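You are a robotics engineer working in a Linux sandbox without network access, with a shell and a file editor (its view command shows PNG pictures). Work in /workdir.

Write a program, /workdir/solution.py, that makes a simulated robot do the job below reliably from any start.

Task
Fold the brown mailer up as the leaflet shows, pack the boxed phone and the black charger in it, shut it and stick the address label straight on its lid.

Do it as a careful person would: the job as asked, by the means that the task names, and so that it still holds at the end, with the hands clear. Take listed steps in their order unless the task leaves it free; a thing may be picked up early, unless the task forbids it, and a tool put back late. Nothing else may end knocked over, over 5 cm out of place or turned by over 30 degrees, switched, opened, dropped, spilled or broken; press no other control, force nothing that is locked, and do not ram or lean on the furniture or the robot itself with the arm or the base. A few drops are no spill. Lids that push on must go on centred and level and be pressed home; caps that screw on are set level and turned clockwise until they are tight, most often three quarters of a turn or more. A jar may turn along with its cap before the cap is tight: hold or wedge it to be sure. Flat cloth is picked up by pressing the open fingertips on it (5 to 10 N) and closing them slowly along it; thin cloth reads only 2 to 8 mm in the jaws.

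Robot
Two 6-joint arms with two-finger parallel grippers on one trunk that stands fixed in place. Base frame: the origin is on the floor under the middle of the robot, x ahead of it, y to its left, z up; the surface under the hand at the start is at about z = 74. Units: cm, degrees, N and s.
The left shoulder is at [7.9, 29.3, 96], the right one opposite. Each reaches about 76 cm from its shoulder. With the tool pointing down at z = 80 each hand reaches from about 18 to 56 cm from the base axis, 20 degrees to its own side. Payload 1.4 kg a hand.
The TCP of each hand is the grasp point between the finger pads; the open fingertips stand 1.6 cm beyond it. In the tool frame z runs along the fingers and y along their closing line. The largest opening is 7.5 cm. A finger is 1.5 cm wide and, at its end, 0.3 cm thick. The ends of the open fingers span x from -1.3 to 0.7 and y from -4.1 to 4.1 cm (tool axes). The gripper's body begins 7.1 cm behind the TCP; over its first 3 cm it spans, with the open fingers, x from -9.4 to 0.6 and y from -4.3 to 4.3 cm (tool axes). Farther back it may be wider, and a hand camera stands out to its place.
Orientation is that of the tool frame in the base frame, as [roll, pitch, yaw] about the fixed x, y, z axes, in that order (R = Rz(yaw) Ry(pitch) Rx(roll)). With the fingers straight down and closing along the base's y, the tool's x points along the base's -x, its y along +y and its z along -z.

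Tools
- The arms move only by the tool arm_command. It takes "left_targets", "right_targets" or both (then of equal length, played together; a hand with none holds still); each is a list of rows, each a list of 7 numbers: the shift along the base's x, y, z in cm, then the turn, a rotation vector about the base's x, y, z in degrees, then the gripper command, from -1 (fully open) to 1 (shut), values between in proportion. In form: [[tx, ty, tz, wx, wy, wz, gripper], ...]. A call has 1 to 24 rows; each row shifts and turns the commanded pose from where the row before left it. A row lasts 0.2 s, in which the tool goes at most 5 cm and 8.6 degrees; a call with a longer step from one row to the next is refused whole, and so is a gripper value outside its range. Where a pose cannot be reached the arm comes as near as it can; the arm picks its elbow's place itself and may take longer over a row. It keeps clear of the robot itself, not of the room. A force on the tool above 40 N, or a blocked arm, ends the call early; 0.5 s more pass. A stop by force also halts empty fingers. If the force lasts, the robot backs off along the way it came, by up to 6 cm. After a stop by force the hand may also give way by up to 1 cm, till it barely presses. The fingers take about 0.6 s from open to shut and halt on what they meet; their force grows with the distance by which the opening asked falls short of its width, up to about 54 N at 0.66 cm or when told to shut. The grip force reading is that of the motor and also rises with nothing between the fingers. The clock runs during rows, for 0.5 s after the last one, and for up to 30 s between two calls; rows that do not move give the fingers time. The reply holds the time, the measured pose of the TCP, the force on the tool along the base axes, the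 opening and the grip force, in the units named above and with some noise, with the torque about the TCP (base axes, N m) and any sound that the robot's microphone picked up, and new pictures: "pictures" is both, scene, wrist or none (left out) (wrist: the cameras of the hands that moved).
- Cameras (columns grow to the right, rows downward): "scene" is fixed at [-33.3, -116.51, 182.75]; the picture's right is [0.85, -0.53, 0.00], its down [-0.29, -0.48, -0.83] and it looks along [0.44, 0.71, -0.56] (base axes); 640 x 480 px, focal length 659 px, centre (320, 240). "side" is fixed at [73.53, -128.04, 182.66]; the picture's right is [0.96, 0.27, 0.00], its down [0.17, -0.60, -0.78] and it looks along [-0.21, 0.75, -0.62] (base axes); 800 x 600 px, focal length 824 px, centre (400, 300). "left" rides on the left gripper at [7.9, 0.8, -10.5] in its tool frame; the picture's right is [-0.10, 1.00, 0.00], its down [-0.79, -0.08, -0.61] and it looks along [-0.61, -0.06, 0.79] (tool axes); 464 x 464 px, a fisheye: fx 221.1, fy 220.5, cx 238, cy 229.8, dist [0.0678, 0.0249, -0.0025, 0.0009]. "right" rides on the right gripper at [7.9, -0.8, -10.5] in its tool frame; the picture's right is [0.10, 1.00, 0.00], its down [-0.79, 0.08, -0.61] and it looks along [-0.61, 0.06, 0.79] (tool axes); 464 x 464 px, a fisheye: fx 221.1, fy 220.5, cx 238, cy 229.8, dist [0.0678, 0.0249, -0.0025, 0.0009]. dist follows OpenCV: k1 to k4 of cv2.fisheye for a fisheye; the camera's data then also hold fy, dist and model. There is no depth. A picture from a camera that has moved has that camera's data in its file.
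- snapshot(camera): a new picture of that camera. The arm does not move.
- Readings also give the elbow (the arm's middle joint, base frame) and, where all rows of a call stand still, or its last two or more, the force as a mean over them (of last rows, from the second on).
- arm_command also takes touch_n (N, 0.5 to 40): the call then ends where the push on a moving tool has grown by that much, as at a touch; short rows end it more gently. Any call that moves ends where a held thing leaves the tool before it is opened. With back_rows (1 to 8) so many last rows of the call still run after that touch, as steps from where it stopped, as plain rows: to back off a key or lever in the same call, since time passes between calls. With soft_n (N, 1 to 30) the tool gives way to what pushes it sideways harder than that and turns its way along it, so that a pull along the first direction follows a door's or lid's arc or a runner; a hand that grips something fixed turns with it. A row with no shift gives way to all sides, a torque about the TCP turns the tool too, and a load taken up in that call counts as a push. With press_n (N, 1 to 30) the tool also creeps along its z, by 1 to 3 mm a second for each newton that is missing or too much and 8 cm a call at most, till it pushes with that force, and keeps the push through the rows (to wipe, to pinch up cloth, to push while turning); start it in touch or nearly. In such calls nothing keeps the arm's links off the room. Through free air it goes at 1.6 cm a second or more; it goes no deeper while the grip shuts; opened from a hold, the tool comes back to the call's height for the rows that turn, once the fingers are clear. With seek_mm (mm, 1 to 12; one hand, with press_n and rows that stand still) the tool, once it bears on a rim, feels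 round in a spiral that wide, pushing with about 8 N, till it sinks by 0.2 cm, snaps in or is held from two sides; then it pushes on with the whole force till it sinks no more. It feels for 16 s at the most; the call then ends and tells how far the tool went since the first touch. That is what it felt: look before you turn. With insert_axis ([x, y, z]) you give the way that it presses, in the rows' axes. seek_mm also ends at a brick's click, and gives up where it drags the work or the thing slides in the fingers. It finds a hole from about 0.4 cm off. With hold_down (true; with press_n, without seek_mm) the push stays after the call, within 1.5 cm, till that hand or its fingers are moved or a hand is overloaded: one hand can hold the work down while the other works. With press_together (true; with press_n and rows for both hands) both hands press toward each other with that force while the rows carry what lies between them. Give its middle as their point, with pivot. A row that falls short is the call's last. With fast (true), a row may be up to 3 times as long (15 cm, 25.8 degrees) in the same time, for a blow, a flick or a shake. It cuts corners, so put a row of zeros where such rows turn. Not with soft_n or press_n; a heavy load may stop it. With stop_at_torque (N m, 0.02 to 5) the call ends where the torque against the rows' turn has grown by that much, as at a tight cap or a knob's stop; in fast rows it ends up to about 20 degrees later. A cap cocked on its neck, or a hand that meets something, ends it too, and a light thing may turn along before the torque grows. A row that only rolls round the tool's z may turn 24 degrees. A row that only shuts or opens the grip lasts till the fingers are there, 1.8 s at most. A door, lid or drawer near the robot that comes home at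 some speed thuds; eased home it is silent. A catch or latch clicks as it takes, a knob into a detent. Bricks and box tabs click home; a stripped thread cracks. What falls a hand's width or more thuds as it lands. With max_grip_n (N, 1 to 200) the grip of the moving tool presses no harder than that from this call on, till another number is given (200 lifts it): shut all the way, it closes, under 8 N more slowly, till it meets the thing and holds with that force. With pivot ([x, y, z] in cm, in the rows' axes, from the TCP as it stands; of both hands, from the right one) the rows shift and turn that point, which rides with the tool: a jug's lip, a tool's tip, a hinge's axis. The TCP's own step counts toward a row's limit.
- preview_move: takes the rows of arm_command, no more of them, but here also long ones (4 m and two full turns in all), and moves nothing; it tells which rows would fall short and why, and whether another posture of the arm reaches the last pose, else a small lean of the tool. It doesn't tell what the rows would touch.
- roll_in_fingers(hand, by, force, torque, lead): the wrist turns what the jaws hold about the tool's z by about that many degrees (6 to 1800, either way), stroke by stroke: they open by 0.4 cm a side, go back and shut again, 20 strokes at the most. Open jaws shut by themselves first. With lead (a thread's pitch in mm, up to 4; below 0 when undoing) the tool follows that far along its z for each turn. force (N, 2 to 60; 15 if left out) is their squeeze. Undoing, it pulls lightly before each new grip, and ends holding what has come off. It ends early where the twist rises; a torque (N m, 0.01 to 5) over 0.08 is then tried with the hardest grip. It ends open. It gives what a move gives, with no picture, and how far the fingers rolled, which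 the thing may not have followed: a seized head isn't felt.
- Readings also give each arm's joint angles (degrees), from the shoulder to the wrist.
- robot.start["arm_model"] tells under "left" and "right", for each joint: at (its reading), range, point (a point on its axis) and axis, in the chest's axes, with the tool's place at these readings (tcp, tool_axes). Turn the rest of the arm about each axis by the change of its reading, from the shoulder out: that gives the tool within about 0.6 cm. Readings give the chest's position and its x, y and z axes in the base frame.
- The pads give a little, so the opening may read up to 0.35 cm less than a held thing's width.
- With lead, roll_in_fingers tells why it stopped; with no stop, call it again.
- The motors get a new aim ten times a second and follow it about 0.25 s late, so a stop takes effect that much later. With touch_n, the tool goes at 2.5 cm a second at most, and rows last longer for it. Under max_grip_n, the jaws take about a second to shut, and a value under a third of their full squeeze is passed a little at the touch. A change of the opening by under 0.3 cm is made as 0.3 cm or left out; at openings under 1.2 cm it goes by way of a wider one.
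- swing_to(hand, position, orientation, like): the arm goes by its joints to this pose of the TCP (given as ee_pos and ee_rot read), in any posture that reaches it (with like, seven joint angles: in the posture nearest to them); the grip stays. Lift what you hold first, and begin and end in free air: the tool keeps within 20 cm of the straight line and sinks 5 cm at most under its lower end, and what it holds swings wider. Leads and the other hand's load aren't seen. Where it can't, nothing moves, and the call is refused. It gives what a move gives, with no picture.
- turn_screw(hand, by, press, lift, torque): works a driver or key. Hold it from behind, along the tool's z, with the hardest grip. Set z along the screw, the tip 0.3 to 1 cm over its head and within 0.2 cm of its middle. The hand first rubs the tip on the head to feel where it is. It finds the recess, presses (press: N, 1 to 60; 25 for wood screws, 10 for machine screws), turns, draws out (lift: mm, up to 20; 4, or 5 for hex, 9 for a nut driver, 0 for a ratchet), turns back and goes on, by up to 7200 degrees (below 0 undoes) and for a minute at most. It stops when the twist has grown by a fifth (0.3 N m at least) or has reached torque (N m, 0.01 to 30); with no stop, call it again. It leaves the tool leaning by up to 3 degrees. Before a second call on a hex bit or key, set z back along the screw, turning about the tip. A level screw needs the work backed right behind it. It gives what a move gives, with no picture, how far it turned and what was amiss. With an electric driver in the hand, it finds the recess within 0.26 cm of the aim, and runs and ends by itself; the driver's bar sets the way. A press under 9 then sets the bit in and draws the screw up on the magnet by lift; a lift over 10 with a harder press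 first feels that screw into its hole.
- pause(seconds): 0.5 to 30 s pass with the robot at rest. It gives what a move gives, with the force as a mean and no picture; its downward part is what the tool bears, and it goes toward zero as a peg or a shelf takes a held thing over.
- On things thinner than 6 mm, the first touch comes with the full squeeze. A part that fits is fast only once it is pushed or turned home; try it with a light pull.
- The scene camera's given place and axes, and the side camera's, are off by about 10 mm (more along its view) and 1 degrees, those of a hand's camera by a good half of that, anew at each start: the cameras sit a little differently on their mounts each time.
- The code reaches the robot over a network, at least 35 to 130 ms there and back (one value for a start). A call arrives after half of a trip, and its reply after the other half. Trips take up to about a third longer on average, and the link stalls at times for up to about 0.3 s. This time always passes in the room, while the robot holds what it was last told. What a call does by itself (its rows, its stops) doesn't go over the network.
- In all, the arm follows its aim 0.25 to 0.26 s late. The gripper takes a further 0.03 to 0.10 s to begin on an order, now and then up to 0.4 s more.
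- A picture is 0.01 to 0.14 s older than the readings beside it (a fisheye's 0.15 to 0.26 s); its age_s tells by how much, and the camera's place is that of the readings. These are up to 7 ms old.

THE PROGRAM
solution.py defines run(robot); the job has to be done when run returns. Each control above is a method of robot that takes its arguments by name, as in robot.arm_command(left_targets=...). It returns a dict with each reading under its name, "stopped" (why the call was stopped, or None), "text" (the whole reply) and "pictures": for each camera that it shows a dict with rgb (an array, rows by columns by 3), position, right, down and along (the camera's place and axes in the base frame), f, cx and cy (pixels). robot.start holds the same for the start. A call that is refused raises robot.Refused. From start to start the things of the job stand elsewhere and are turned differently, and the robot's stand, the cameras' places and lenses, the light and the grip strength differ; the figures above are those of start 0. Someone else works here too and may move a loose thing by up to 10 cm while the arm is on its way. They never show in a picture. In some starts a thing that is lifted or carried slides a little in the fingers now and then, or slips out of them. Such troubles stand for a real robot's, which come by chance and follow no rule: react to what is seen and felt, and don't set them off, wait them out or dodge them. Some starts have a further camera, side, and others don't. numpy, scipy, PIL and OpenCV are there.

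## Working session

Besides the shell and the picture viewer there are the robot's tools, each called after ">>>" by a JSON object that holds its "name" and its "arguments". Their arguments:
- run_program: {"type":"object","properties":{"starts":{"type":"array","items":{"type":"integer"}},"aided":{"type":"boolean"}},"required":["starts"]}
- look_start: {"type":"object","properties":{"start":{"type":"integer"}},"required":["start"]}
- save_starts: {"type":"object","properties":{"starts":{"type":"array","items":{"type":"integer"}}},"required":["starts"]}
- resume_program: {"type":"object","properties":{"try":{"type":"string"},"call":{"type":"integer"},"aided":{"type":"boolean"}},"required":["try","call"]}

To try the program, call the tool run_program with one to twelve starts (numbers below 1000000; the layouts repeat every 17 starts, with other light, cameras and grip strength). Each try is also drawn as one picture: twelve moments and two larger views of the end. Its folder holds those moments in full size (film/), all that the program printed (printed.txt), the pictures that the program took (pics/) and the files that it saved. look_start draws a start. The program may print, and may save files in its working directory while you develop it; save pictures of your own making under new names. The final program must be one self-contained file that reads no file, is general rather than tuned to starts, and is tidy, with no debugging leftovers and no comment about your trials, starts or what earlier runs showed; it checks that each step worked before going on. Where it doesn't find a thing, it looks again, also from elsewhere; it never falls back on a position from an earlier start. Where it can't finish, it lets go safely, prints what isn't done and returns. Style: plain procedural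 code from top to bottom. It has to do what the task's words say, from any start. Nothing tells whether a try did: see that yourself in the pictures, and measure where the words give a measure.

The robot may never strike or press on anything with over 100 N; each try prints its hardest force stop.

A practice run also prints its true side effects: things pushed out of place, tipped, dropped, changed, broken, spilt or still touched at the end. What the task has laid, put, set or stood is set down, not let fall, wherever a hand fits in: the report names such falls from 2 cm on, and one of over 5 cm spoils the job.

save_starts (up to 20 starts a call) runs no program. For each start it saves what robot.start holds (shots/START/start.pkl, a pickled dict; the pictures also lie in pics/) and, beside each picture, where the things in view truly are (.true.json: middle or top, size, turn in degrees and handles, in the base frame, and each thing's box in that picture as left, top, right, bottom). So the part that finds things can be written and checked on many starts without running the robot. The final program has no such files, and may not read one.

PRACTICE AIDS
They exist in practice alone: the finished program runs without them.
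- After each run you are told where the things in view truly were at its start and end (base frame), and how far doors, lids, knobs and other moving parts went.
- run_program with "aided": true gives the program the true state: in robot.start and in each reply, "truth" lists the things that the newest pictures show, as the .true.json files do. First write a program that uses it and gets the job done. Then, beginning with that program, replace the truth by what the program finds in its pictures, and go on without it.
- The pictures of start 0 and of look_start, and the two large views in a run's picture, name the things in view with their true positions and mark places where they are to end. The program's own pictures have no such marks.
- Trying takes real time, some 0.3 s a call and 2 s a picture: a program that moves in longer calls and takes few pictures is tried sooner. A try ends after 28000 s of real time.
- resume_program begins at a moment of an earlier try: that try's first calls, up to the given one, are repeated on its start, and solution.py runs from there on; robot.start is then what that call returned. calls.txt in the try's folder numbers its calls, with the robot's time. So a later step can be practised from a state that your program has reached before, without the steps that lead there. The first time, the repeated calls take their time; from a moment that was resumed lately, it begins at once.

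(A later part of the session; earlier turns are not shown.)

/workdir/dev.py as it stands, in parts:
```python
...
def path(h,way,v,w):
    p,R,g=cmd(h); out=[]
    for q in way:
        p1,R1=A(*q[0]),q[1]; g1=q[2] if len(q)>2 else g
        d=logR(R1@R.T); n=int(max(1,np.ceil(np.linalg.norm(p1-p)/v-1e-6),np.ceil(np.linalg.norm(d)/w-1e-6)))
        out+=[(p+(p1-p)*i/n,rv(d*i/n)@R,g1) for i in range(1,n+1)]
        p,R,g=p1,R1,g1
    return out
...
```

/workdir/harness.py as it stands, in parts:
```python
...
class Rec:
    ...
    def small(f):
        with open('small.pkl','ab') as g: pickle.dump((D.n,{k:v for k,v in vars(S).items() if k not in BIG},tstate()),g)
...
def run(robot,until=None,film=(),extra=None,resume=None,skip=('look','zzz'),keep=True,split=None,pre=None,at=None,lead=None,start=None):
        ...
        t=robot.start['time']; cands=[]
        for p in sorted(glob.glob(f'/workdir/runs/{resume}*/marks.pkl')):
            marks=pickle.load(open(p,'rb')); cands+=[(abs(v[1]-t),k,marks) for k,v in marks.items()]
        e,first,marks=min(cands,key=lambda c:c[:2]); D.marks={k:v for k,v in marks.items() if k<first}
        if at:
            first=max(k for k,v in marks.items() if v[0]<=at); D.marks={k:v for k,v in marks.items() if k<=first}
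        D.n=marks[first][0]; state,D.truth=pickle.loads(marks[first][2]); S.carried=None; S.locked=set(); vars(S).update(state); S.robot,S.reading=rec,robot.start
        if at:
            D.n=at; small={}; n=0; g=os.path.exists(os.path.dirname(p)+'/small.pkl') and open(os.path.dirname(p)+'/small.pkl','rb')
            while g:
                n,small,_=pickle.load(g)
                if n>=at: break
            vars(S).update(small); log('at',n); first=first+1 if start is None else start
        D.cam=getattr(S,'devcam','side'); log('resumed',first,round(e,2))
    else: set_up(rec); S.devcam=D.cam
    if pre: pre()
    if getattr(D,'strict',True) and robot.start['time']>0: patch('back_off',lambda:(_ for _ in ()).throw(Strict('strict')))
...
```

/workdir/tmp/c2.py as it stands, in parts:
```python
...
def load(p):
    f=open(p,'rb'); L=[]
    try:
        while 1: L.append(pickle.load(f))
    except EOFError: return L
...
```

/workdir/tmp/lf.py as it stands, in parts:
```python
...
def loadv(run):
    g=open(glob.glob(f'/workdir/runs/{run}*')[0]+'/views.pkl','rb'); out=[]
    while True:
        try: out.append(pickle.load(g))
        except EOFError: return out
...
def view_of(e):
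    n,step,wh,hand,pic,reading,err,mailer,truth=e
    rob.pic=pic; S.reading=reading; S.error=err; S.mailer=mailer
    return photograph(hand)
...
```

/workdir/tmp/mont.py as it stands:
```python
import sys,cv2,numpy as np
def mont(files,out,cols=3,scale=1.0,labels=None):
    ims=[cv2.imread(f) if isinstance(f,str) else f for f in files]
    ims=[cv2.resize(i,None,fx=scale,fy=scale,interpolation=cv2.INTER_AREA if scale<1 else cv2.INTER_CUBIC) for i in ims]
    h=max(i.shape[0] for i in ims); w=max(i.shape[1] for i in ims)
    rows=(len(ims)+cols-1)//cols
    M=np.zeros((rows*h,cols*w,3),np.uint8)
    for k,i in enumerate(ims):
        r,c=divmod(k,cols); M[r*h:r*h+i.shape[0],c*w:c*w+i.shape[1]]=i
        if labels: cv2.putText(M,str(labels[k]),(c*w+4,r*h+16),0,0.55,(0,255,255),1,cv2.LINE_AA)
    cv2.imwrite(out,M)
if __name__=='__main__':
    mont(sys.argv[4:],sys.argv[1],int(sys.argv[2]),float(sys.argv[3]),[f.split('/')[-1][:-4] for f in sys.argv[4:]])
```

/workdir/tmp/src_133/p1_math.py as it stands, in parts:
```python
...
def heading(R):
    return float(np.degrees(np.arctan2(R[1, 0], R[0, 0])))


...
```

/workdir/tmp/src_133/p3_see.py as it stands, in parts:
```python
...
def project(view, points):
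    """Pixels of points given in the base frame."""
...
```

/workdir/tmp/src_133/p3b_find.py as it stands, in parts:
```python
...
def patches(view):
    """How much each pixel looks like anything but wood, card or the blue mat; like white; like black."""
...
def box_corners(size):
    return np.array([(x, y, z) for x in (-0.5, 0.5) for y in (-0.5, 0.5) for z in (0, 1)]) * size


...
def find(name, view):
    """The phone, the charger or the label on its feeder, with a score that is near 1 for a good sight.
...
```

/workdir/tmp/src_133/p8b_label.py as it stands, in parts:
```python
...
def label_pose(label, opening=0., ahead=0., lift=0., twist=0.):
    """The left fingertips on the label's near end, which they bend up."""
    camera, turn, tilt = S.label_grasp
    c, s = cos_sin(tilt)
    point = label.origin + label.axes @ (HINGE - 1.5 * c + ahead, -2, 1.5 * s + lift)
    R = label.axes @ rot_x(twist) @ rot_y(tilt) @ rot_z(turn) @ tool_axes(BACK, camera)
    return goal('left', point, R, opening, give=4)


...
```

```bash
cd /workdir; awk '/^== 1 /{p=1} p' runs/133_start148/log.txt | sed 's/  */ /g; s/\[ /[/g' | cut -c1-220 | head -60
```

```text
== 1 make room @51
 NOTE phone 0.93 [36.5 -21.1] -21 | T [37.3, -20.5, 74.8] 160.0
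 NOTE charger 0.65 [21.4 -24.5] -90 | T [22.3, -23.7, 75.0] 88.0
 NOTE label 0.94 [39.7 46.8] -9 | T [40.1, 47.1, 81.5] -98.0
 NOTE mailer [25.3 6.6] -15 20 left place [33. 0.] [38. 0.] | T M(25.9,6.7,-15,t0) 
#52 pick:122>spot:84 R[13. 28.9 20. ] w0.00 g40 F[1 1 0] 
 LOOK find charger 0.45 [21.1 -24.8] -91 | T [22.3, -23.7, 75.0] 88.0 0
#54 set_aside:183>pick:128 R[4.5 32. 11.3] w7.48 g0 F[1 0 0] 
 LOOK find charger 0.43 [21.2 -25. ] -94 | T [22.3, -23.7, 75.0] 88.0 0
#56 set_aside:183>pick:137 R[4.1 31.5 4.5] w7.48 g0 F[-2 0 1] 
#57 set_aside:183>pick:138 R[4.3 31.3 0.8] w7.48 g0 F[-1 1 1] 
#58 set_aside:183>pick:139 R[4.3 31.3 0.8] w0.00 g38 F[1 0 0] 
#59 set_aside:183>pick:141 R[4.1 31.6 3.5] w0.00 g38 F[-1 1 -1] 
Trouble trying to make room: the charger is not in the fingers
#60 back_off:55>let_go:52 L[3.8 25.8 20.1] w0.00 g39 F[1 0 0] 
#61 back_off:55>let_go:55 L[2.3 25.5 28.6] w0.00 g39 F[0 0 -2] 
#62 back_off:55>let_go:52 R[4. 31.6 3.5] w0.00 g39 F[0 0 -1] 
#63 back_off:55>let_go:55 R[4.9 32.5 12.1] w0.00 g39 F[0 0 -1] 
#64 room_made:14>rise:43 L[2.3 25.4 28.6] w0.00 g40 F[-2 0 -2] R[4.7 32.5 14. ] w0.00 g38 F[-1 0 -1] 
#65 room_made:16>spot:84 R[12.6 29.2 20.1] w0.00 g39 F[-2 0 -2] 
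 LOOK find charger 0.16 [29.8 -28.7] -28 | T [30.9, -27.6, 75.0] 89.0 0
#67 room_made:16>spot:84 R[16. 40.8 20.1] w0.00 g38 F[0 0 -1] 
 LOOK find charger 0.18 [29.6 -28.9] -28 | T [30.9, -27.6, 75.0] 89.0 0
#69 room_made:16>spot:84 R[10. 18.7 20.2] w0.00 g39 F[-2 -1 -1] 
 LOOK find charger 0.06 [47.4 42.6] 64 | T [30.9, -27.6, 75.0] 89.0 0
#71 room_made:16>spot:84 R[12.9 29.4 19.8] w0.00 g38 F[1 1 0] 
 LOOK find charger 0.16 [30.2 -28.4] -31 | T [30.9, -27.6, 75.0] 89.0 0
#73 room_made:16>spot:84 R[14.4 35.3 20. ] w0.00 g38 F[1 0 0] 
 LOOK find charger 0.19 [29.7 -28.9] -30 | T [30.9, -27.6, 75.0] 89.0 0
Trouble trying to make room: the charger was not found
 NOTE phone 0.93 [36.5 -21.1] -21 | T [37.3, -20.5, 74.8] 160.0
 NOTE charger -1 [21.2 -25. ] -94 | T [30.9, -27.6, 75.0] 89.0
 NOTE label 0.94 [39.7 46.8] -9 | T [40.1, 47.1, 81.5] -98.0
 NOTE mailer [25.3 6.6] -15 20 left place [33. 0.] [38. 0.] | T M(25.9,6.7,-15,t0) 
#75 pick:122>spot:84 R[12.5 29.3 20. ] w0.00 g38 F[-3 0 -2] 
 LOOK find charger 0.14 [30. -28.5] -28 | T [30.9, -27.6, 75.0] 89.0 0
#77 pick:122>spot:84 R[15.7 40.8 20.1] w0.00 g38 F[-2 1 -1] 
 LOOK find charger 0.18 [29.5 -29. ] -29 | T [30.9, -27.6, 75.0] 89.0 0
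#79 pick:122>spot:84 R[10. 19. 20.3] w0.00 g38 F[-2 -1 -1] 
 LOOK find charger 0.07 [13.9 0.8] -64 | T [30.9, -27.6, 75.0] 89.0 0
#81 pick:122>spot:84 R[13. 29.2 20. ] w0.00 g38 F[2 1 1] 
 LOOK find charger 0.13 [30.1 -28.4] -30 | T [30.9, -27.6, 75.0] 89.0 0
#83 pick:122>spot:84 R[14.5 35. 20. ] w0.00 g38 F[1 1 2] 
 LOOK find charger 0.18 [29.7 -28.9] -31 | T [30.9, -27.6, 75.0] 89.0 0
Trouble trying to make room: the charger was not found
#85 back_off:55>let_go:52 L[2.3 25.4 28.6] w0.00 g39 F[0 1 1] 
#86 back_off:55>let_go:55 L[1.7 25.2 32.3] w0.00 g40 F[-3 1 -5] SHORT row 2 (row 2: joint 4 at its end (1 is at the shoulder); short by 2.3 cm and 0.0 degrees) 
#87 back_off:55>let_go:55 L[1.8 25.1 32.4] w0.00 g39 F[-1 0 -3] SHORT row 1 (row 1: joint 4 at its end (1 is at the shoulder); short by 4.9 cm and 0.0 degrees) 
Trouble trying to back off: the left hand did not get to its place
#88 room_made:14>rise:43 L[1.8 25.1 32.4] w0.00 g39 F[-1 0 -1] R[14.5 35. 20. ] w0.00 g38 F[1 0 1] 
#89 room_made:16>spot:84 R[12.6 29.4 20. ] w0.00 g39 F[0 1 -1] 
 LOOK find charger 0.14 [30.2 -28.4] -33 | T [30.9, -27.6, 75.0] 89.0 0
#91 room_made:16>spot:84 R[15.7 41. 19.8] w0.00 g38 F[-1 1 -1] 
 LOOK find charger 0.19 [29.5 -29. ] -28 | T [30.9, -27.6, 75.0] 89.0 0
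#93 room_made:16>spot:84 R[9.9 18.5 20.2] w0.00 g38 F[-2 -1 0] 
 LOOK find charger 0.07 [14.4 1.1] -55 | T [30.9, -27.6, 75.0] 89.0 0
#95 room_made:16>spot:84 R[12.9 29.2 20.1] w0.00 g39 F[2 1 1] 
 LOOK find charger 0.15 [30.1 -28.5] -31 | T [30.9, -27.6, 75.0] 89.0 0
#97 room_made:16>spot:84 R[14.5 34.9 20. ] w0.00 g39 F[2 0 0] 
 LOOK find charger 0.18 [29.7 -28.8] -31 | T [30.9, -27.6, 75.0] 89.0 0
```

```bash
cd /workdir; ls runs/133_start148/pics | head -80 | tr '\n' ' '; cat tmp/v.py; cat src/p3b_find.py; cat tmp/lf.py
```

```text
000_left.json 000_left.png 000_right.json 000_right.png 000_scene.json 000_scene.png 000_side.json 000_side.png 003_left.json 003_left.png 004_right.json 004_right.png 006_left.json 006_left.png 008_right.json 008_right.png 010_left.json 010_left.png 011_right.json 011_right.png 013_left.json 013_left.png 014_right.json 014_right.png 017_left.json 017_left.png 018_right.json 018_right.png 020_left.json 020_left.png 022_left.json 022_left.png 025_left.json 025_left.png 027_left.json 027_left.png 030_left.json 030_left.png 032_left.json 032_left.png 035_left.json 035_left.png 037_left.json 037_left.png 041_right.json 041_right.png 043_right.json 043_right.png 046_right.json 046_right.png 048_right.json 048_right.png 051_right.json 051_right.png 053_right.json 053_right.png 056_right.json 056_right.png 058_right.json 058_right.png 064_right.json 064_right.png 067_right.json 067_right.png 080_right.json 080_right.png 082_right.json 082_right.png 084_right.json 084_right.png 087_right.json 087_right.png 089_right.json 089_right.png 091_right.json 091_right.png 094_right.json 094_right.png 096_right.json 096_right.png # usage: v.py run cam cols scale [from to] [crop x0 y0 x1 y1]
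import glob,cv2,sys,os
sys.path.insert(0,'/workdir/tmp')
from mont import mont
a=sys.argv
d=glob.glob(f'/workdir/runs/{a[1]}*')[0]
fs=sorted((f for c in a[2].split(',') for f in glob.glob(f'{d}/pics/*{c}.png')),key=lambda f:int(os.path.basename(f).split('_')[0]))
fs=[f for f in fs if not os.path.basename(f).startswith('000')]
if len(a)>6: fs=fs[int(a[5]):int(a[6])]
ims=[]
for f in fs:
    i=cv2.imread(f)
    if i.shape[0]==464: i=i[::-1,::-1].copy()
    if len(a)>7: x0,y0,x1,y1=map(int,a[7:11]); i=i[y0:y1,x0:x1]
    ims.append(i)
print(len(fs)); mont(ims,'/workdir/tmp/a.png',int(a[3]),float(a[4]),[os.path.basename(f)[:-4] for f in fs])
from p3_see import *


# ---------------------------------------------------------------- finding things

SIZE = {'phone': vec(13.2, 5.8, 1.7), 'charger': vec(4.75, 3.8, 2.1), 'label': vec(9.2, 9.6, 0)}
SURE = {'phone': 0.58, 'charger': 0.42, 'label': 0.45}  # the least score of a true sight
FEEDER_TOP = 7.5
LEVEL = vec(1, 1, 1e-3, 1e-3, 1e-3, 1)  # times a slack: what a thing that lies flat is free to do


def lying(x, y, yaw, height=0.):
    return SimpleNamespace(origin=vec(x, y, TABLE + height), axes=rot_z(yaw), folds={})


def from_above(view, image, height, cell):
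    return sample((image * view.open).astype(np.float32), project(view, table_grid(height, cell)))


def patches(view):
    """How much each pixel looks like anything but wood, card or the blue mat; like white; like black."""
    light, brown, green = view.tones.transpose(2, 0, 1)
    mat = ramp(green, -0.42, -0.5) * ramp(brown, -0.9, -1.1)
    foreign = np.maximum(ramp(brown, -0.15, -0.3), ramp(light, -0.7, -0.9)) * (1 - mat)
    white = ramp(light - 1.5 * brown, 0.45, 0.8) * ramp(light, -0.45, -0.3) * (1 - mat)
    return foreign, white, foreign * ramp(light, -0.15, -0.35)


def likely_places(view, images, stencils, height, cell, yaws, count=1):
    """The best few places (score, x, y, yaw) at each yaw for stencils laid over images seen from above."""
    grid, maps = table_grid(height, cell), [from_above(view, image, height, cell) for image in images]
    cells = np.stack(np.mgrid[-32:33, -32:33], -1) * cell
    places = []
    for yaw in yaws:
        score = sum(cv2.filter2D(layer, -1, stencil.astype(np.float32), borderType=cv2.BORDER_CONSTANT)
                    for layer, stencil in zip(maps, stencils(cells @ rot_z(yaw)[:2, :2])))
        for _ in range(count):
            row, column = np.unravel_index(score.argmax(), score.shape)
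            places.append((score[row, column], *grid[row, column, :2], yaw))
            cv2.circle(score, (int(column), int(row)), int(6 / cell), -9, -1)
    return sorted(places, reverse=True)


def blank_guesses(view):
    """Places where the table shows a patch of the blank's shape that is less brown than the wood."""
    def stencils(cells):
        inside = (panel_at(cells) >= 0).astype(np.float32)
        return inside - cv2.GaussianBlur(inside, (0, 0), 2.5), -0.02 * inside

    brown = view.tones[..., 1]
    images = np.clip(-0.1 - brown, -0.1, 0.1) * (brown > -0.33) * view.clear, (brown < -0.33) * view.clear
    return [lying(*place[1:]) for place in likely_places(view, images, stencils, CARD, 1., range(-180, 180, 6))[:5]]


def box_corners(size):
    return np.array([(x, y, z) for x in (-0.5, 0.5) for y in (-0.5, 0.5) for z in (0, 1)]) * size


def fit_outline(view, patch, corners, thing, slack, widths=(6, 3, 2, 1.5)):
    """Lays the outline of a convex thing on that of a patch, which may be a little too fat or thin."""
    origin, axes, total = thing.origin, thing.axes, np.zeros(7)
    for width in widths:
        points = origin + corners @ axes.T
        hull = points[cv2.convexHull(project(view, points).astype(np.float32), returnPoints=False).ravel()]
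        edges = np.roll(hull, -1, 0) - hull
        points = (hull[:, None] + edges[:, None] * np.linspace(0.15, 0.85, 6)[:, None]).reshape(-1, 3)
        normals, offsets, strength, weight = edge_marks(
            view, points, np.repeat(edges / 14, 6, 0), int(2.2 * width + 2.5), patch)
        J, offsets = np.c_[pose_jacobian(view, points, normals, origin), np.ones(len(points))], offsets - total[6]
        step, _ = pull_to_edges(J, offsets, strength, np.diag(np.r_[slack, 1] ** -2.), -total, [width] * 5)
        origin, axes, total = origin + step[:3], rot(step[3:6]) @ axes, total + step
    return SimpleNamespace(origin=origin, axes=axes, seen=weight.mean(),
                           match=weight @ support(offsets, strength, 1.5) / (weight.sum() + 1e-9))


def find(name, view):
    """The phone, the charger or the label on its feeder, with a score that is near 1 for a good sight.
    The label's x axis points away from the robot, to the end that sticks on the feeder."""
    size, (foreign, white, black) = SIZE[name], patches(view)

    def stencils(cells):
        outside = (abs(cells) - size[:2] / 2).max(-1) - size[2] / 2
        inside, around = outside < -size[2] / 2, (outside > 0.7) & (outside < 2.7)
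        return inside / inside.sum(), around / around.sum()

    images = {'phone': (white, -foreign), 'charger': (black, -1.5 * ramp(view.tones[..., 1], -0.15, -0.3)),
              'label': (white, np.minimum(black, 0.7) - 2 * white - 0.3)}[name]
    foot = FEEDER_TOP if name == 'label' else 0
    places, found = likely_places(view, images, stencils, foot + size[2] * 0.7, 0.5, range(-90, 90, 6), 3), []
    while places and len(found) < 3:
        score, x, y, yaw = places[0]
        places = [place for place in places if np.hypot(place[1] - x, place[2] - y) > 5]
        thing = lying(x, y, wrapped(yaw, 90 if name == 'label' else 180), foot)
        thing = fit_outline(view, white if name == 'label' else foreign, box_corners(size), thing,
                            LEVEL * vec(2, 2, 1, 1, 1, 15))
        thing.score = min(score / 0.7, 1) * thing.match * min(thing.seen / 0.45, 1)
        found.append(thing)
    return max(found, key=lambda thing: thing.score)
import sys,pickle,glob
sys.path[:0]=['/workdir/src','/workdir']
import numpy as np
np.set_printoptions(precision=2,suppress=True,linewidth=220,legacy='1.25')
import p9_main as M
from p9_main import *
def loadv(run):
    g=open(glob.glob(f'/workdir/runs/{run}*')[0]+'/views.pkl','rb'); out=[]
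    while True:
        try: out.append(pickle.load(g))
        except EOFError: return out
start=pickle.load(open(sorted(glob.glob('/workdir/shots/*/start.pkl'))[0],'rb'))
class R:
    def __init__(f): f.start=start
    def snapshot(f,camera): return {'pictures':{camera:f.pic}}
rob=R(); set_up(rob)
def view_of(e):
    n,step,wh,hand,pic,reading,err,mailer,truth=e
    rob.pic=pic; S.reading=reading; S.error=err; S.mailer=mailer
    return photograph(hand)
if __name__=='__main__':
  for run in sys.argv[1:]:
    for e in loadv(run):
        if 'lid_face' in e[2] or ('label_taken' in e[2].split('>')[-1] or 'label_on_lid' in e[2].split('>')[-1]):
            v=view_of(e); res=[]
            for dv,dz in product((0,-1,1),(0,-1,1)):
                g=SimpleNamespace(**vars(S.mailer)); g.origin=g.origin+g.axes@(0,dv,dz)
                box,_=fit_mailer([v],g,vec(0.6,0.6,0.4,1.5,1.5,2),np.full(6,1e-3),{'lid':1.5,'back':1.5})
                res.append((round(box.score,1),round(box.match,2),(box.origin-S.mailer.origin)@S.mailer.axes,rotvec(S.mailer.axes.T@box.axes)))
            b=max(res,key=lambda r:r[0])
            print(run,e[0],e[2][-22:],'first',*res[0],'| best',*b)
```

```bash
cd /workdir; cat src/p3_see.py; sed -n 1,200p src/p4_calib.py
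```

```text
from p2_arm import *


# ---------------------------------------------------------------- cameras

def project(view, points):
    """Pixels of points given in the base frame."""
    X = (points - view.position) @ view.axes
    radius = np.hypot(X[..., 0], X[..., 1]) + 1e-9
    angle = np.minimum(np.arctan2(radius, X[..., 2]), 1.4)
    bent = angle * np.polyval(view.lens, angle ** 2)
    return view.centre + view.focal * X[..., :2] * (bent / radius)[..., None]


def rays(view, pixels):
    xy = (np.asarray(pixels, float) - view.centre) / view.focal
    bent = np.linalg.norm(xy, axis=-1, keepdims=True) + 1e-9
    angle = bent
    for _ in range(12):
        angle = bent / np.polyval(view.lens, angle ** 2)
    return np.concatenate([np.sin(angle) * xy / bent, np.cos(angle)], -1) @ view.axes.T


def sample(image, pixels):
    flat = pixels.reshape(len(pixels), -1, 2).astype(np.float32)
    values = cv2.remap(image, flat[..., 0], flat[..., 1], cv2.INTER_LINEAR)
    return values.reshape(pixels.shape[:-1] + image.shape[2:])


def disc(radius):
    return cv2.getStructuringElement(cv2.MORPH_ELLIPSE, (2 * radius + 1,) * 2)


def ramp(x, low, high):
    return np.clip((x - low) / (high - low), 0, 1)


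def table_grid(height, cell):
    """Points over the bench; rows run along x and columns along y."""
    xs, ys = np.arange(0, 100, cell), np.arange(-75, 75, cell)
    return np.stack(np.broadcast_arrays(xs[:, None], ys[None], TABLE + height), -1)


def make_view(picture):
    """A hand camera's picture as brightness, brownness and greenness against the bench's wood, all
    logarithmic. `open` is where the hand itself is not; `clear` leaves out other dark things too."""
    u, _, vt = np.linalg.svd(np.array([picture['right'], picture['down'], picture['along']]).T)
    view = SimpleNamespace(
        position=vec(*picture['position']), axes=u @ vt, centre=vec(picture['cx'], picture['cy']),
        focal=vec(picture['f'], picture['fy']), lens=[*picture['dist'][::-1], 1])
    log = np.log(cv2.GaussianBlur(picture['rgb'].astype(np.float32), (0, 0), 0.7) + 4)
    tones = np.dstack([log.mean(2), log[..., 0] - log[..., 2], log[..., 1] - log[..., 2]])
    smooth = cv2.GaussianBlur(tones, (0, 0), 1.5)
    view.open = np.zeros(log.shape[:2], np.float32)
    cv2.circle(view.open[4:-4, 4:-4], np.round(view.centre - 4).astype(int), round(1.22 * picture['f']), 1, -1)
    pixels = project(view, table_grid(0, 1.)[20:70, 35:125])
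    bench = sample(smooth, pixels)[sample(view.open, pixels) > 0.9]
    bench = bench[bench[:, 0] > np.percentile(bench[:, 0], 90) - 0.7]
    wood = np.median(bench[abs(bench[:, 1] - np.percentile(bench[:, 1], 80)) < 0.08], 0)
    view.tones, smooth = tones - wood, smooth - wood
    dark = ((smooth[..., 0] < -0.55) & (smooth[..., 1] < -0.35)).astype(np.uint8)
    view.clear = view.open * (1 - cv2.dilate(cv2.morphologyEx(dark, cv2.MORPH_OPEN, disc(3)), disc(3)))
    return view


# ---------------------------------------------------------------- the mailer's shape
# Mailer frame: origin on the table under the middle of the base, u toward the lid, v to the left.
# The base and the back wall both hinge on the crease between them, which stays on the table.

CARD = 0.3
DEPTH, WIDTH, HEIGHT = 5.39, 9.83, 6.48
EAR_V, WING_V, LID_LENGTH = 9.5, 8.68, 10.52
LID_U = DEPTH + HEIGHT


def symmetric(half, flip):
    return half + [(flip[0] * u, flip[1] * v) for u, v in half[::-1]]


def mailer_panels():
    """name: (parent, direction from the crease outward, distance of the crease, outline)."""
    about_u, about_v = (1, -1), (-1, 1)
    ear = [(5.7, EAR_V), (5.7, 14.2), (6.1, 14.6), (10.1, 14.6), (11.55, 12.1), (11.7, EAR_V)]
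    wing = [(12.2, WING_V), (12.45, 10.0), (13.35, 11.5), (14.7, 12.9), (16.5, 14.27), (19.75, 14.27),
            (21.7, WING_V)]
    panels = {
        'base': (None, (-1, 0), -DEPTH, symmetric([(-DEPTH, WIDTH), (DEPTH, WIDTH)], about_u)),
        'front': ('base', (-1, 0), DEPTH, symmetric(
            [(-DEPTH, EAR_V), (-LID_U, EAR_V), (-LID_U, 1.1), (-11.1, 0.8), (-10.8, 0.01)], about_u)),
        'back': (None, (1, 0), DEPTH, symmetric([(DEPTH, EAR_V), (LID_U, EAR_V)], about_u)),
        'lid': ('back', (1, 0), LID_U, symmetric([(LID_U, WING_V), (22.39, WING_V)], about_u)),
        'flap': ('lid', (1, 0), 22.39, symmetric([(22.39, 8.3), (27.0, 8.15), (27.9, 7.6), (28.25, 6.7)], about_u)),
    }
    for hand, side in SIDE.items():
        for name, parent, crease, outline in (
                ('front ear', 'front', EAR_V, [(-u, v) for u, v in ear]),
                ('back ear', 'back', EAR_V, ear),
                ('wing', 'lid', WING_V, wing),
                ('wall', 'base', WIDTH, symmetric([(DEPTH, WIDTH), (DEPTH, 16.33)], about_v)),
                ('rim', hand + ' wall', 16.33, symmetric([(5.0, 16.33), (5.0, 17.0)], about_v)),
                ('liner', hand + ' rim', 17.0, symmetric([(5.0, 17.0), (4.75, 23.42)], about_v))):
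            panels[f'{hand} {name}'] = (parent, (0, side), crease, [(u, side * v) for u, v in outline])
    return panels


PANELS = mailer_panels()
NAMES = list(PANELS)


def hangs_on(name, ancestor):
    return name is not None and (name == ancestor or hangs_on(PANELS[name][0], ancestor))


CARRIED = {ancestor: np.array([hangs_on(name, ancestor) for name in NAMES]) for ancestor in NAMES}


def panel_map():
    """Which panel lies where in the flat blank, 20 cells to the cm; -1 where there is none."""
    cells = np.full((1200, 1200), -1, np.int16)
    for index, (_, _, _, outline) in enumerate(PANELS.values()):
        cv2.fillPoly(cells, [np.round((np.array(outline)[:, ::-1] + 30) * 320).astype(np.int32)], index, shift=4)
    return cells


PANEL_MAP = panel_map()


def panel_at(flat):
    cell = np.clip(np.round((flat[..., :2] + 30) * 20), 0, 1199).astype(int)
    return PANEL_MAP[cell[..., 0], cell[..., 1]]


def mailer_edges():
    """Short pieces of all edges: (panel, middle, half tangent, outward normal, is a crease)."""
    def on_crease(index, point):
        _, out, crease, _ = PANELS[NAMES[index]]
        return index >= 0 and abs(point[:2] @ out - crease) < 0.01

    pieces = []
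    for index, (_, _, _, outline) in enumerate(PANELS.values()):
        corners = np.c_[outline, np.zeros(len(outline))]
        for a, b in zip(corners, np.roll(corners, -1, 0)):
            count = int(round(np.linalg.norm(b - a) / 1.3))
            out = unit(np.cross(b - a, UP)) * np.sign(cv2.contourArea(corners[:, :2].astype(np.float32), True))
            for k in range(count):
                middle = a + (b - a) * (k + 0.5) / count
                if on_crease(index, middle) or not on_crease(panel_at(middle + 0.1 * out), middle):
                    pieces.append((index, middle, (b - a) / count / 2, out, on_crease(index, middle)))
    for u in (-3.4, -2.3, 2.3, 3.4):
        for v, out in ((8.9, 1), (9.45, -1), (-8.9, -1), (-9.45, 1)):
            pieces.append((0, vec(u, v, 0), vec(0.5, 0, 0), vec(0, out, 0), False))
    return [np.array(column) for column in zip(*pieces)]


EDGES = mailer_edges()


def panel_frames(origin, axes, folds):
    """Turn and shift that take each panel from the flat blank to its place."""
    frames = {None: (axes, origin + axes[:, 2] * CARD / 2)}
    for name, (parent, out, crease, _) in PANELS.items():
        R, t = frames[parent]
        out = vec(*out, 0)
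        turn = rot(vec(out[1], -out[0], 0) * folds.get(name, 0))
        frames[name] = (R @ turn, t + R @ (out - turn @ out) * crease)
    return np.array([frames[n][0] for n in NAMES]), np.array([frames[n][1] for n in NAMES])


def placed_edges(origin, axes, folds, eye):
    """The pieces of the mailer's edges that show from a point: (panel, middle, half tangent, normal)."""
    R, t = panel_frames(origin, axes, folds)
    panel, middle, half, out, crease = EDGES
    middle, half, out = (np.einsum('nij,nj->ni', R[panel], x) for x in (middle, half, out))
    middle = middle + t[panel]
    sight = unit(eye - middle)
    facing = np.sum(sight * R[panel, :, 2], 1)
    lift = R[panel, :, 2] * (np.sign(facing) * CARD / 2)[:, None]
    folded = np.array([abs(folds.get(name, 0)) > 45 for name in NAMES])[panel]
    near = ~crease | folded
    far = ~crease & (np.sum(sight * out, 1) > 0.25)
    pick = np.r_[np.flatnonzero(near), np.flatnonzero(far)]
    points = np.r_[(middle + lift * ~crease[:, None])[near], (middle - lift)[far]]
    local, eyes = np.einsum('pnj,pji->pni', points - t[:, None], R), np.einsum('pj,pji->pi', eye - t, R)[:, None]
    share = local[..., 2] / (local[..., 2] - eyes[..., 2] + 1e-9)
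    hidden = (panel_at(local + share[..., None] * (eyes - local)) == np.arange(len(NAMES))[:, None])
    hidden &= (share > 0) & (share < 1) & (abs(local[..., 2]) > 0.2)
    shown = ~hidden.any(0)
    return panel[pick][shown], points[shown], half[pick][shown], out[pick][shown]


# ---------------------------------------------------------------- fitting edges

CHANCE = 0.35  # an edge backed less than this counts against a guess


def edge_marks(view, points, halves, reach, patch=None):
    """Where the picture has edges across each piece, up to `reach` pixels off. Given the image of
    a patch, only where that ends, to the left of the pieces."""
    pixels = project(view, points)
    along = project(view, points + halves) - pixels
    normals = unit(along[:, ::-1] * (1, -1))
    steps = np.arange(-reach - 2, reach + 3)
    grid = (pixels[:, None, None] + normals[:, None, None] * steps[:, None, None]
            + along[:, None, None] * np.linspace(-0.8, 0.8, 5)[:, None])
    profile = sample(view.tones if patch is None else patch, grid).mean(2)
    fall = profile[:, :-2] - profile[:, 2:]
    slope = np.hypot(0.5 * fall[..., 0], 0.9 * fall[..., 1]) if patch is None else np.maximum(0.15 * fall, 0)
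    before, here, after = slope[:, :-2], slope[:, 1:-1], slope[:, 2:]
    clear = sample(view.clear if patch is None else view.open, grid[:, 2:-2, 2]) > 0.5
    strength = np.where((here > before) & (here >= after) & clear, here ** 2 / (here ** 2 + 0.03 ** 2), 0)
    offsets = steps[2:-2] + np.clip((after - before) / (4 * here - 2 * before - 2 * after + 1e-9), -0.5, 0.5)
    weight = clear[:, reach] * np.clip(np.linalg.norm(along, axis=1) / 2 - 0.2, 0, 1)
    return normals, offsets, strength * weight[:, None] ** 0.5, weight


def pose_jacobian(view, points, normals, pivot):
    """How far each piece moves across itself, in pixels, per cm of shift and degree of turn."""
    pixels = project(view, points)
    shift = np.stack([np.sum((project(view, points + 0.01 * e) - pixels) * normals, 1) * 100 for e in np.eye(3)], 1)
    return np.c_[shift, np.radians(np.cross(points - pivot, shift))]


def pull_to_edges(J, offsets, strength, information, gap, widths):
    """The step that best lays the pieces on edges, given a prior that is `gap` away."""
    step = np.zeros(J.shape[1])
    for width in widths:
        weight = strength * np.exp(-0.5 * ((offsets - (J @ step)[:, None]) / width) ** 2)
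        total = weight.sum(1)
        aim = (weight * offsets).sum(1) / (total + 1e-9)
        trust = total / (total + 0.2) / (2 * width) ** 2
        firmness = (J.T * trust) @ J + information
        step = np.linalg.solve(firmness, (J.T * trust) @ aim + information @ gap)
    return step, firmness


def support(offsets, strength, width=1.0):
    return (strength * np.exp(-0.5 * (offsets / width) ** 2)).max(1)


def fit_mailer(views, mailer, pose_slack, camera_slack, fold_slack=None, reach=14):
    """Lays the mailer's edges on those in the pictures. The slacks say how far its pose, each
    camera's pose and the named folds may be off. Returns the mailer and the adjusted views."""
    fold_slack = fold_slack or {}
    free = 6 + len(fold_slack)
    information = np.diag(np.r_[pose_slack, list(fold_slack.values()), np.tile(camera_slack, len(views))] ** -2.)
    views = [SimpleNamespace(**vars(view)) for view in views]
    origin, axes, folds = mailer.origin, mailer.axes, dict(mailer.folds)
    total = np.zeros(len(information))
    for width, last in ((reach / 2.2, reach / 6), (reach / 5, 1.1), (1.3, 0.8), (0.8, 0.8)):
        R, t = panel_frames(origin, axes, folds)
        blocks = []
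        for k, view in enumerate(views):
            panel, points, halves, _ = placed_edges(origin, axes, folds, view.position)
            normals, offsets, strength, weight = edge_marks(view, points, halves, int(2.2 * width + 1.5))
            J = np.zeros((len(points), len(total)))
            J[:, :6] = pose_jacobian(view, points, normals, origin)
            J[:, free + 6 * k:free + 6 * k + 6] = -pose_jacobian(view, points, normals, view.position)
            for column, name in enumerate(fold_slack, 6):
                index, (out_u, out_v), crease = NAMES.index(name), *PANELS[name][1:3]
                hinge, axis = t[index] + R[index] @ vec(out_u, out_v, 0) * crease, R[index] @ vec(out_v, -out_u, 0)
                J[:, column] = np.radians(np.sum(np.cross(axis, points - hinge) * J[:, :3], 1)) * CARRIED[name][panel]
            blocks.append((J, offsets, strength, weight))
        J, offsets, strength, weight = map(np.concatenate, zip(*blocks))
        step, firmness = pull_to_edges(J, offsets, strength, information, -total, np.geomspace(width, last, 6))
        total += step
        origin, axes = origin + step[:3], rot(step[3:6]) @ axes
        for name, change in zip(fold_slack, step[6:]):
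            folds[name] = folds.get(name, 0) + change
        for view, change in zip(views, step[free:].reshape(-1, 6)):
            view.position, view.axes = view.position + change[:3], rot(change[3:]) @ view.axes
    backing = support(offsets, strength)
    return SimpleNamespace(
        origin=origin, axes=axes, folds=folds, firmness=firmness, score=weight @ (backing - CHANCE),
        match=weight @ backing / (weight.sum() + 1e-9), seen=weight.sum()), views
from p3b_find import *


# ---------------------------------------------------------------- calibration
# The readings miss the true pose by degrees. The fingers, seen by their own camera, give the camera's
# mount; the flat blank, seen from several postures, gives the offsets of the joints.

ERROR_SLACK = vec(1, 1.3, 1.3, 3.5, 1.4, 3, 0.45, 0.2, 0.2, 0.6, 0.6, 0.6, 0.5, 0.5, 0.5)
VIEW_SLACK = vec(0.15, 0.15, 0.15, 0.3, 0.3, 0.3)
FINGER_Z = vec(0.6, 0, -0.6, -1.2, -2.1, -2.8, -3.5, -4.2, -4.9)
FINGER_THICK = vec(0.23, 0.33, 0.44, 0.55, 0.83, 1.12, 1.41, 1.71, 1.99)


def camera_pose(view, error):
    p, R = corrected(view.hand, view.joints, *view.tool, error)
    return p + R @ (view.mount[0] + error[9:12]), R @ rot(error[12:]) @ view.mount[1]


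def photograph(hand):
    view = make_view(S.robot.snapshot(camera=hand)['pictures'][hand])
    p, R = view.tool = read_pose(hand)
    view.hand, view.joints, view.opening = hand, read_joints(hand), read_opening(hand)
    view.mount = R.T @ (view.position - p), R.T @ view.axes
    view.position, view.axes = camera_pose(view, S.error[hand])
    y, z = np.mgrid[-7:7:0.08, -17:1.8:0.08]
    finger = (abs(y) - view.opening / 2 > -0.25 + 0.1 * np.minimum(z, 0)) & (abs(y) - view.opening / 2 < 0.75 - 0.35 * z)
    own = np.where(z > -5.2, finger, abs(y) < max(4.8, 2.7 + view.opening / 2))
    faces = [np.c_[np.full(own.sum(), 0.78), y[own], z[own]]]
    x, z = np.mgrid[-9.4:0.8:0.08, -7:1.7:0.08]
    pad = x > 1.15 * (z - TIP) - 1.3
    faces += [np.c_[x[pad], np.full(pad.sum(), side * view.opening / 2), z[pad]] for side in (1, -1)]
    p, R = true_pose(hand)
    pixels = project(view, p + np.concatenate(faces) @ R.T)
    covered = np.zeros_like(view.open)
    covered[tuple(np.clip(pixels[:, ::-1].round().astype(int), 0, np.array(covered.shape) - 1).T)] = 1
    view.open *= 1 - cv2.dilate(covered, disc(2))
    view.clear *= view.open
    return view


def finger_marks(view, mount, reach):
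    """Edges near the fingers' outline, in a picture whose camera is `mount` off its given place."""
    view = SimpleNamespace(**{**vars(view), 'clear': np.ones_like(view.clear),
                              'position': view.mount[0] + mount[:3], 'axes': rot(mount[3:]) @ view.mount[1]})
    pieces = []
    for sign in (1, -1):
        for z, thick, slope in zip(FINGER_Z, FINGER_THICK, np.gradient(FINGER_THICK, FINGER_Z)):
            pieces.append(((0.78, sign * (view.opening / 2 + thick), z), (0, sign * slope / 4, 0.25), (0, sign, 0)))
        pieces.append(((0.78, sign * (view.opening / 2 + 0.07), 1.1), (0, 0.15, 0), (0, 0, 1)))
    points, halves, outward = (np.array(column, float) for column in zip(*pieces))
    normals, offsets, strength, _ = edge_marks(view, points, halves, reach)
    pixels = project(view, points)
    light = sample(view.tones, pixels[:, None] + normals[:, None] * np.arange(-reach - 2, reach + 3)[:, None])[..., 0]
    outward = np.sign(np.sum((project(view, points + 0.1 * outward) - pixels) * normals, 1))
    brightening = (light[:, 4:] - light[:, :-4]) * outward[:, None]
    return -pose_jacobian(view, points, normals, view.position), offsets, strength * np.clip(2 * brightening - 0.3, 0, 1)


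def fit_mount(views):
    """The camera's true place on the hand, from pictures of the open and the shut fingers."""
    mount, information = np.zeros(6), np.diag(ERROR_SLACK[9:] ** -2.)
    for reach, width, last in ((32, 14, 4), (12, 5, 2), (6, 2, 0.8), (3, 0.8, 0.5)):
        J, offsets, strength = map(np.concatenate, zip(*[finger_marks(view, mount, reach) for view in views]))
        step, firmness = pull_to_edges(J, offsets, strength, information, -mount, np.geomspace(width, last, 8))
        mount += step
    spread = np.linalg.inv(firmness) + np.diag(vec(0.05, 0.05, 0.05, 0.2, 0.2, 0.2) ** 2)
    if support(offsets, strength).mean() < 0.5:
        mount, spread = np.zeros(6), np.diag(ERROR_SLACK[9:] ** 2)
    return mount, np.linalg.inv(np.linalg.cholesky(spread))


def sight_blank(view):
    """Records where the camera stood as seen from the flat blank, and updates the calibration."""
    def best(guesses):
        still, loose = np.full(6, 1e-3), vec(2, 2, 2, 5, 5, 5)
        fit, cameras = max((fit_mailer([view], guess, still, loose, reach=22) for guess in guesses),
                           key=lambda result: result[0].score)
        return fit_mailer(cameras, fit, still, loose, reach=6)

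    fit, (camera,) = best([S.mailer])
    if fit.match < 0.6:
        fit, (camera,) = best([S.mailer] + blank_guesses(view))
    if fit.match < 0.52 or fit.seen < 60:
        return
    turn = view.axes @ camera.axes.T
    place = vec(*(view.position + turn @ (fit.origin - camera.position))[:2], heading(turn @ fit.axes))
    if not S.places or np.linalg.norm((place - S.places[-1]) * (1, 1, 0.5)) > 2 + 6 / len(S.sightings):
        S.places.append(place)
    own = np.kron(np.eye(2), camera.axes)
    spread = own.T @ np.linalg.inv(fit.firmness)[6:, 6:] @ own + np.diag(VIEW_SLACK ** 2) / 2
    S.sightings.append(SimpleNamespace(
        hand=view.hand, joints=view.joints, tool=view.tool, mount=view.mount, place=len(S.places) - 1,
        position=fit.axes.T @ (camera.position - fit.origin), axes=fit.axes.T @ camera.axes,
        weight=np.linalg.inv(np.linalg.cholesky(spread))))
    solve_calibration()


def solve_calibration():
    """Fits the arms' errors and the blank's places to all sightings so far."""
    def misfit(sighting, values):
        position, axes = camera_pose(sighting, values[:15])
        blank = lying(*values[15:])
        seen = blank.axes @ sighting.axes
        return sighting.weight @ np.r_[(position - blank.origin - blank.axes @ sighting.position) @ seen,
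                                       rotvec(seen.T @ axes)]

    x = np.concatenate([S.error[hand] for hand in HANDS] + S.places)
    prior, aim = np.eye(len(x)) * 1e-3, x.copy()
    for k, hand in enumerate(HANDS):
        mount, weight = S.mount[hand]
        own = slice(15 * k, 15 * k + 15)
        prior[own, own] = np.diag(np.r_[ERROR_SLACK[:9] ** -2., np.zeros(6)])
        prior[own, own][9:, 9:] = weight.T @ weight
        aim[own] = np.r_[np.zeros(9), mount]
    for round_ in range(5):
        firmness, pull = prior.copy(), prior @ (aim - x)
        for sighting in S.sightings:
            index = np.r_[15 * HANDS.index(sighting.hand) + np.arange(15), 30 + 3 * sighting.place + np.arange(3)]
            miss = misfit(sighting, x[index])
            J = np.stack([misfit(sighting, x[index] + 0.01 * e) - miss for e in np.eye(18)], 1) * 100
            trust = 1 / (1 + miss @ miss / 25) if round_ > 1 else 1
            firmness[np.ix_(index, index)] += trust * J.T @ J
            pull[index] -= trust * J.T @ miss
        x = x + np.linalg.solve(firmness, pull)
    S.error = {'left': x[:15], 'right': x[15:30]}
    S.places = list(x[30:].reshape(-1, 3))
    S.mailer = lying(*S.places[-1])
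```

```bash
cd /workdir; cat > tmp/ch.py <<'EOF'
import sys; sys.path.insert(0,'/workdir/tmp')
from lf import *
from mont import mont
es=[e for e in loadv('133_start148') if e[1]=='make room'][:7]
ims=[];labs=[]
for e in es[:4]+es[5:7]:
    v=view_of(e); t=find('charger',v); f,w,b=patches(v)
    im=e[4]['rgb'][:,:,::-1].copy()
    pts=project(v,t.origin+box_corners(SIZE['charger'])@t.axes.T)
    c=pts.mean(0).astype(int)
    big=cv2.resize(im,None,fx=3,fy=3); cv2.polylines(big,[cv2.convexHull((pts*3+1).astype(np.int32))],True,(0,0,255),1)
    m=cv2.resize((np.dstack([f,b,w])*255*v.open[...,None]).astype(np.uint8),None,fx=3,fy=3)
    x0,y0=np.clip(c*3-200,0,1392-400)
    ims+= [big[y0:y0+400,x0:x0+400],m[y0:y0+400,x0:x0+400]]; labs+=[str(e[0]),f'{t.score:.2f} m{t.match:.2f} s{t.seen:.2f}']
mont(ims,'/workdir/tmp/a.png',4,1,labs)
EOF
python tmp/ch.py
```

```text
(no output)
```

View /workdir/tmp/a.png

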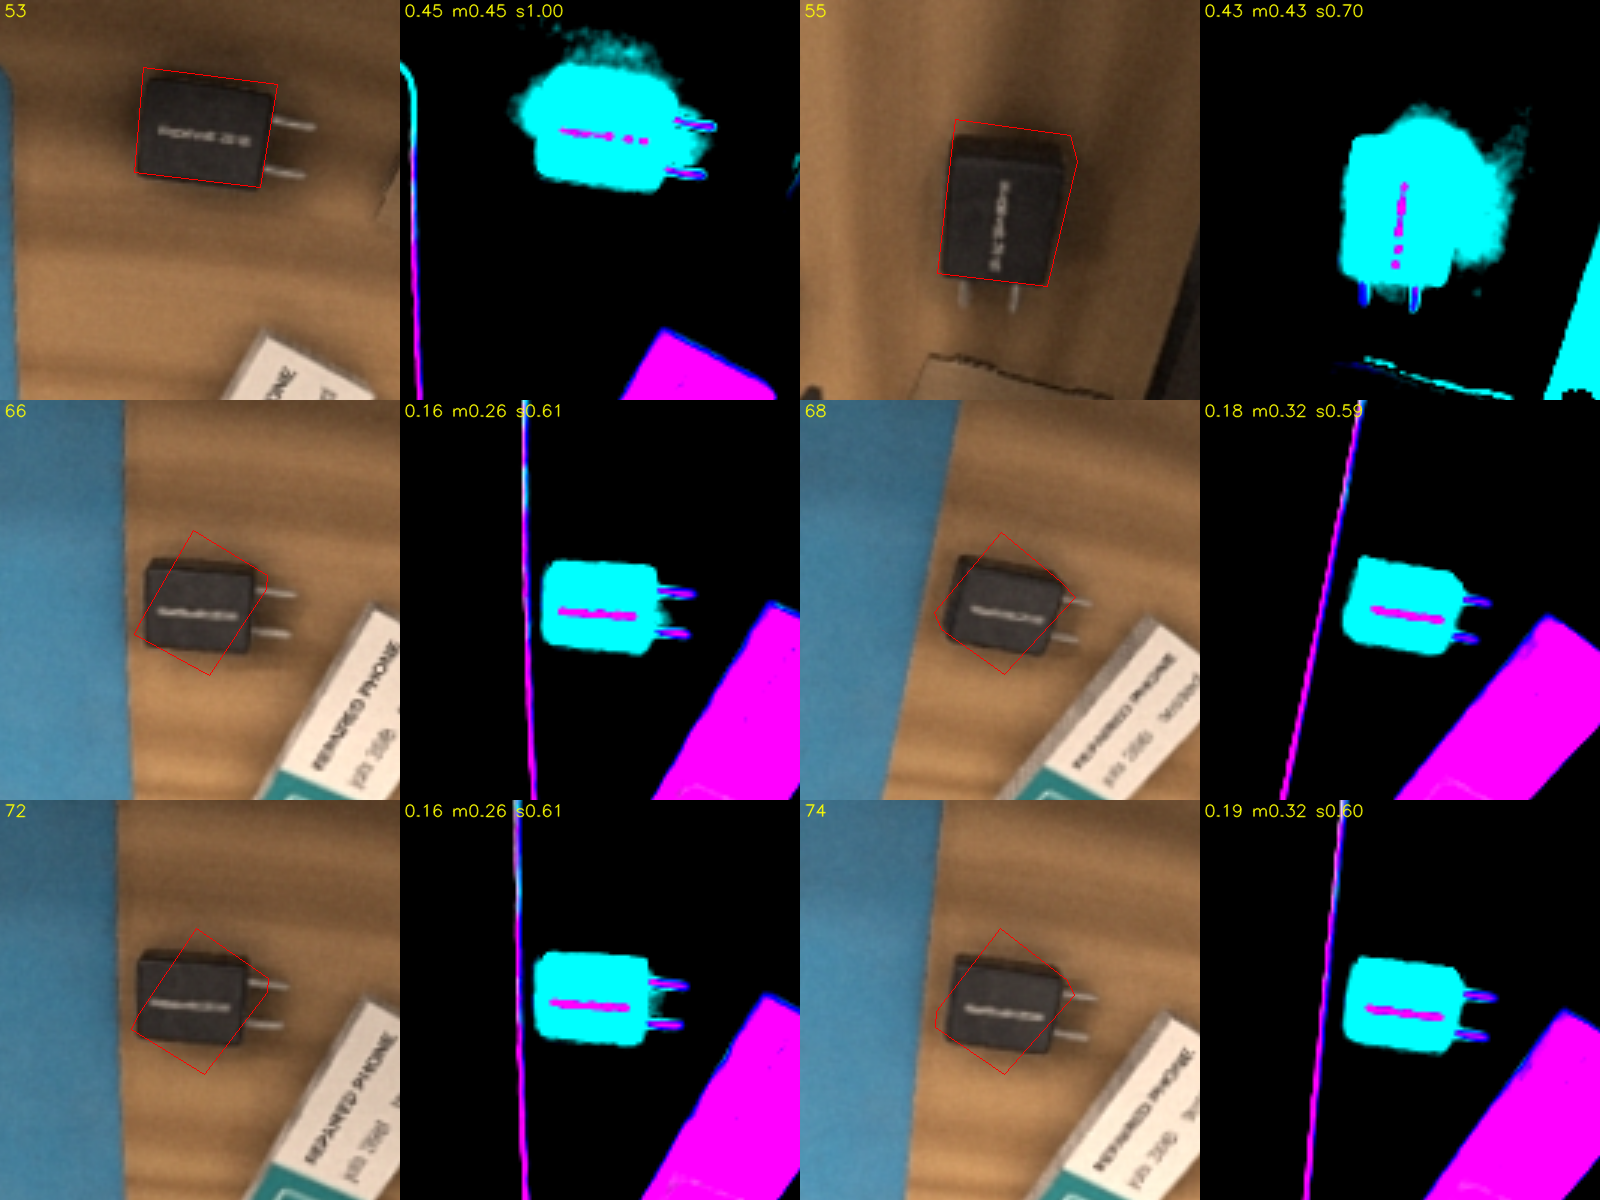

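```bash
cd /workdir; cat tmp/fr.py; cat > tmp/lg.py <<'EOF'
import sys,pickle,glob,re,os
sys.path[:0]=['/workdir/src']
from p9_main import *
for d in sorted(glob.glob('/workdir/runs/133_*')+glob.glob('/workdir/runs/124_*')):
    g=open(d+'/small.pkl','rb'); last=None
    while True:
        try: last=pickle.load(g)
        except EOFError: break
    L=open(d+'/log.txt').read()
    if '== 20' not in L: continue
    L=L[L.index('== 20'):]
    first=re.search(r'LOOK label.* (t\d+) z',L); end=re.findall(r'rel\[.*?\] yaw-?\d+',L)[-1]
    F=[re.search(r'F\[(.*?)\]',l)[1].split() for l in L.splitlines() if re.search(r'take_label:7[0-9]',l) and 'F[' in l][:8]
    print(os.path.basename(d),last[1].get('label_grasp'),last[1]['things']['label'].origin[:2].round(),round(heading(last[1]['things']['label'].axes)),first and first[1],end,' '.join(','.join(f) for f in F))
EOF
python tmp/lg.py
```

```text
from lf import *
import time
N={'phone':'boxed phone','charger':'black charger','label':'address label'}
for run in sys.argv[1:]:
  out={n:[] for n in N}
  vs=loadv(run); err=vs[-1][6]
  for k,e in enumerate(vs):
    names=[]
    if e[1]=='find the things' and 4<=k<10: names=list(N); e=e[:6]+(err,)+e[7:]
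    elif 'spot' in e[2] or 'pick' in e[2] or 'take_label' in e[2]:
        names=['label'] if e[3]=='left' else ['charger','phone']
    if not names: continue
    v=view_of(e)
    for n in names:
        t=find(n,v); T=e[-1].get(N[n])
        if not T: continue
        d=np.linalg.norm(t.origin[:2]-T['centre'][:2])
        out[n].append(('' if d<3.5 else '!')+f'{t.score:.2f}'[1:])
  for n in N: print(run[-3:],n[0],*out[n])
124_start110 ((0, -1, 0), 22, 38) [59. 33.] -35 t4 rel[-0.1 -1.1] yaw1 0,0,1
124_start113 ((0, -1, 0), 15, 38) [58. 43.] 16 t30 rel[-0.1 -1.1] yaw0 -1,0,1
124_start115 ((0, 1, 0), 15, 38) [49. 29.] 15 t26 rel[ 0.2 -0.9] yaw0 -2,1,1
124_start117 ((0, 1, 0), 15, 38) [44. 27.] 10 t15 rel[ 0.2 -1.3] yaw-2 1,0,1
124_start119 ((0, -1, 0), 15, 52) [35. 45.] -9 t27 rel[0.8 0.1] yaw-8 1,-1,1
124_start126 ((0, 1, 0), 15, 38) [34. 43.] 34 t15 rel[ 0.2 -1.2] yaw-2 0,0,2
124_start133 ((0, -1, 0), 15, 52) [36. 49.] -8 t6 rel[ 0.  -1.1] yaw-1 0,0,1
133_start136 ((0, -1, 0), 15, 52) [35. 45.] -8 t55 rel[ 0.7 -1.2] yaw-6 1,0,2
133_start137 ((0, 1, 0), 15, 38) [56. 32.] 40 t49 rel[ 0.1 -1.4] yaw-4 0,0,2
133_start138 ((0, 1, 0), 15, 38) [40. 27.] 35 t19 rel[-0.1 -0.8] yaw1 0,0,1
133_start139 ((0, 1, 0), 15, 38) [51. 33.] 24 t6 rel[-0.  -0.9] yaw1 0,1,0
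133_start140 ((0, 1, 0), 15, 38) [45. 38.] 18 t10 rel[ 0.1 -0.7] yaw2 0,0,1
133_start141 ((0, 1, 0), 15, 52) [38. 40.] 11 t23 rel[ 0.1 -0.9] yaw1 0,0,1
133_start142 ((0, 1, 0), 15, 38) [43. 32.] 14 t11 rel[-0.5 -1.4] yaw-1 1,0,2
133_start145 ((0, 1, 0), 30, 38) [48. 38.] -29 t22 rel[ 0.  -1.3] yaw-2 0,-1,2
133_start146 ((0, 1, 0), 22, 45) [29. 35.] 32 t12 rel[-0.  -0.9] yaw0 -1,1,2
133_start150 ((0, -1, 0), 15, 52) [36. 49.] -8 t13 rel[ 0. -1.] yaw0 0,0,1
133_start152 ((0, -1, 0), 0, 52) [38. 35.] -8 t61 rel[ 0.1 -0.8] yaw-3 0,0,2
```

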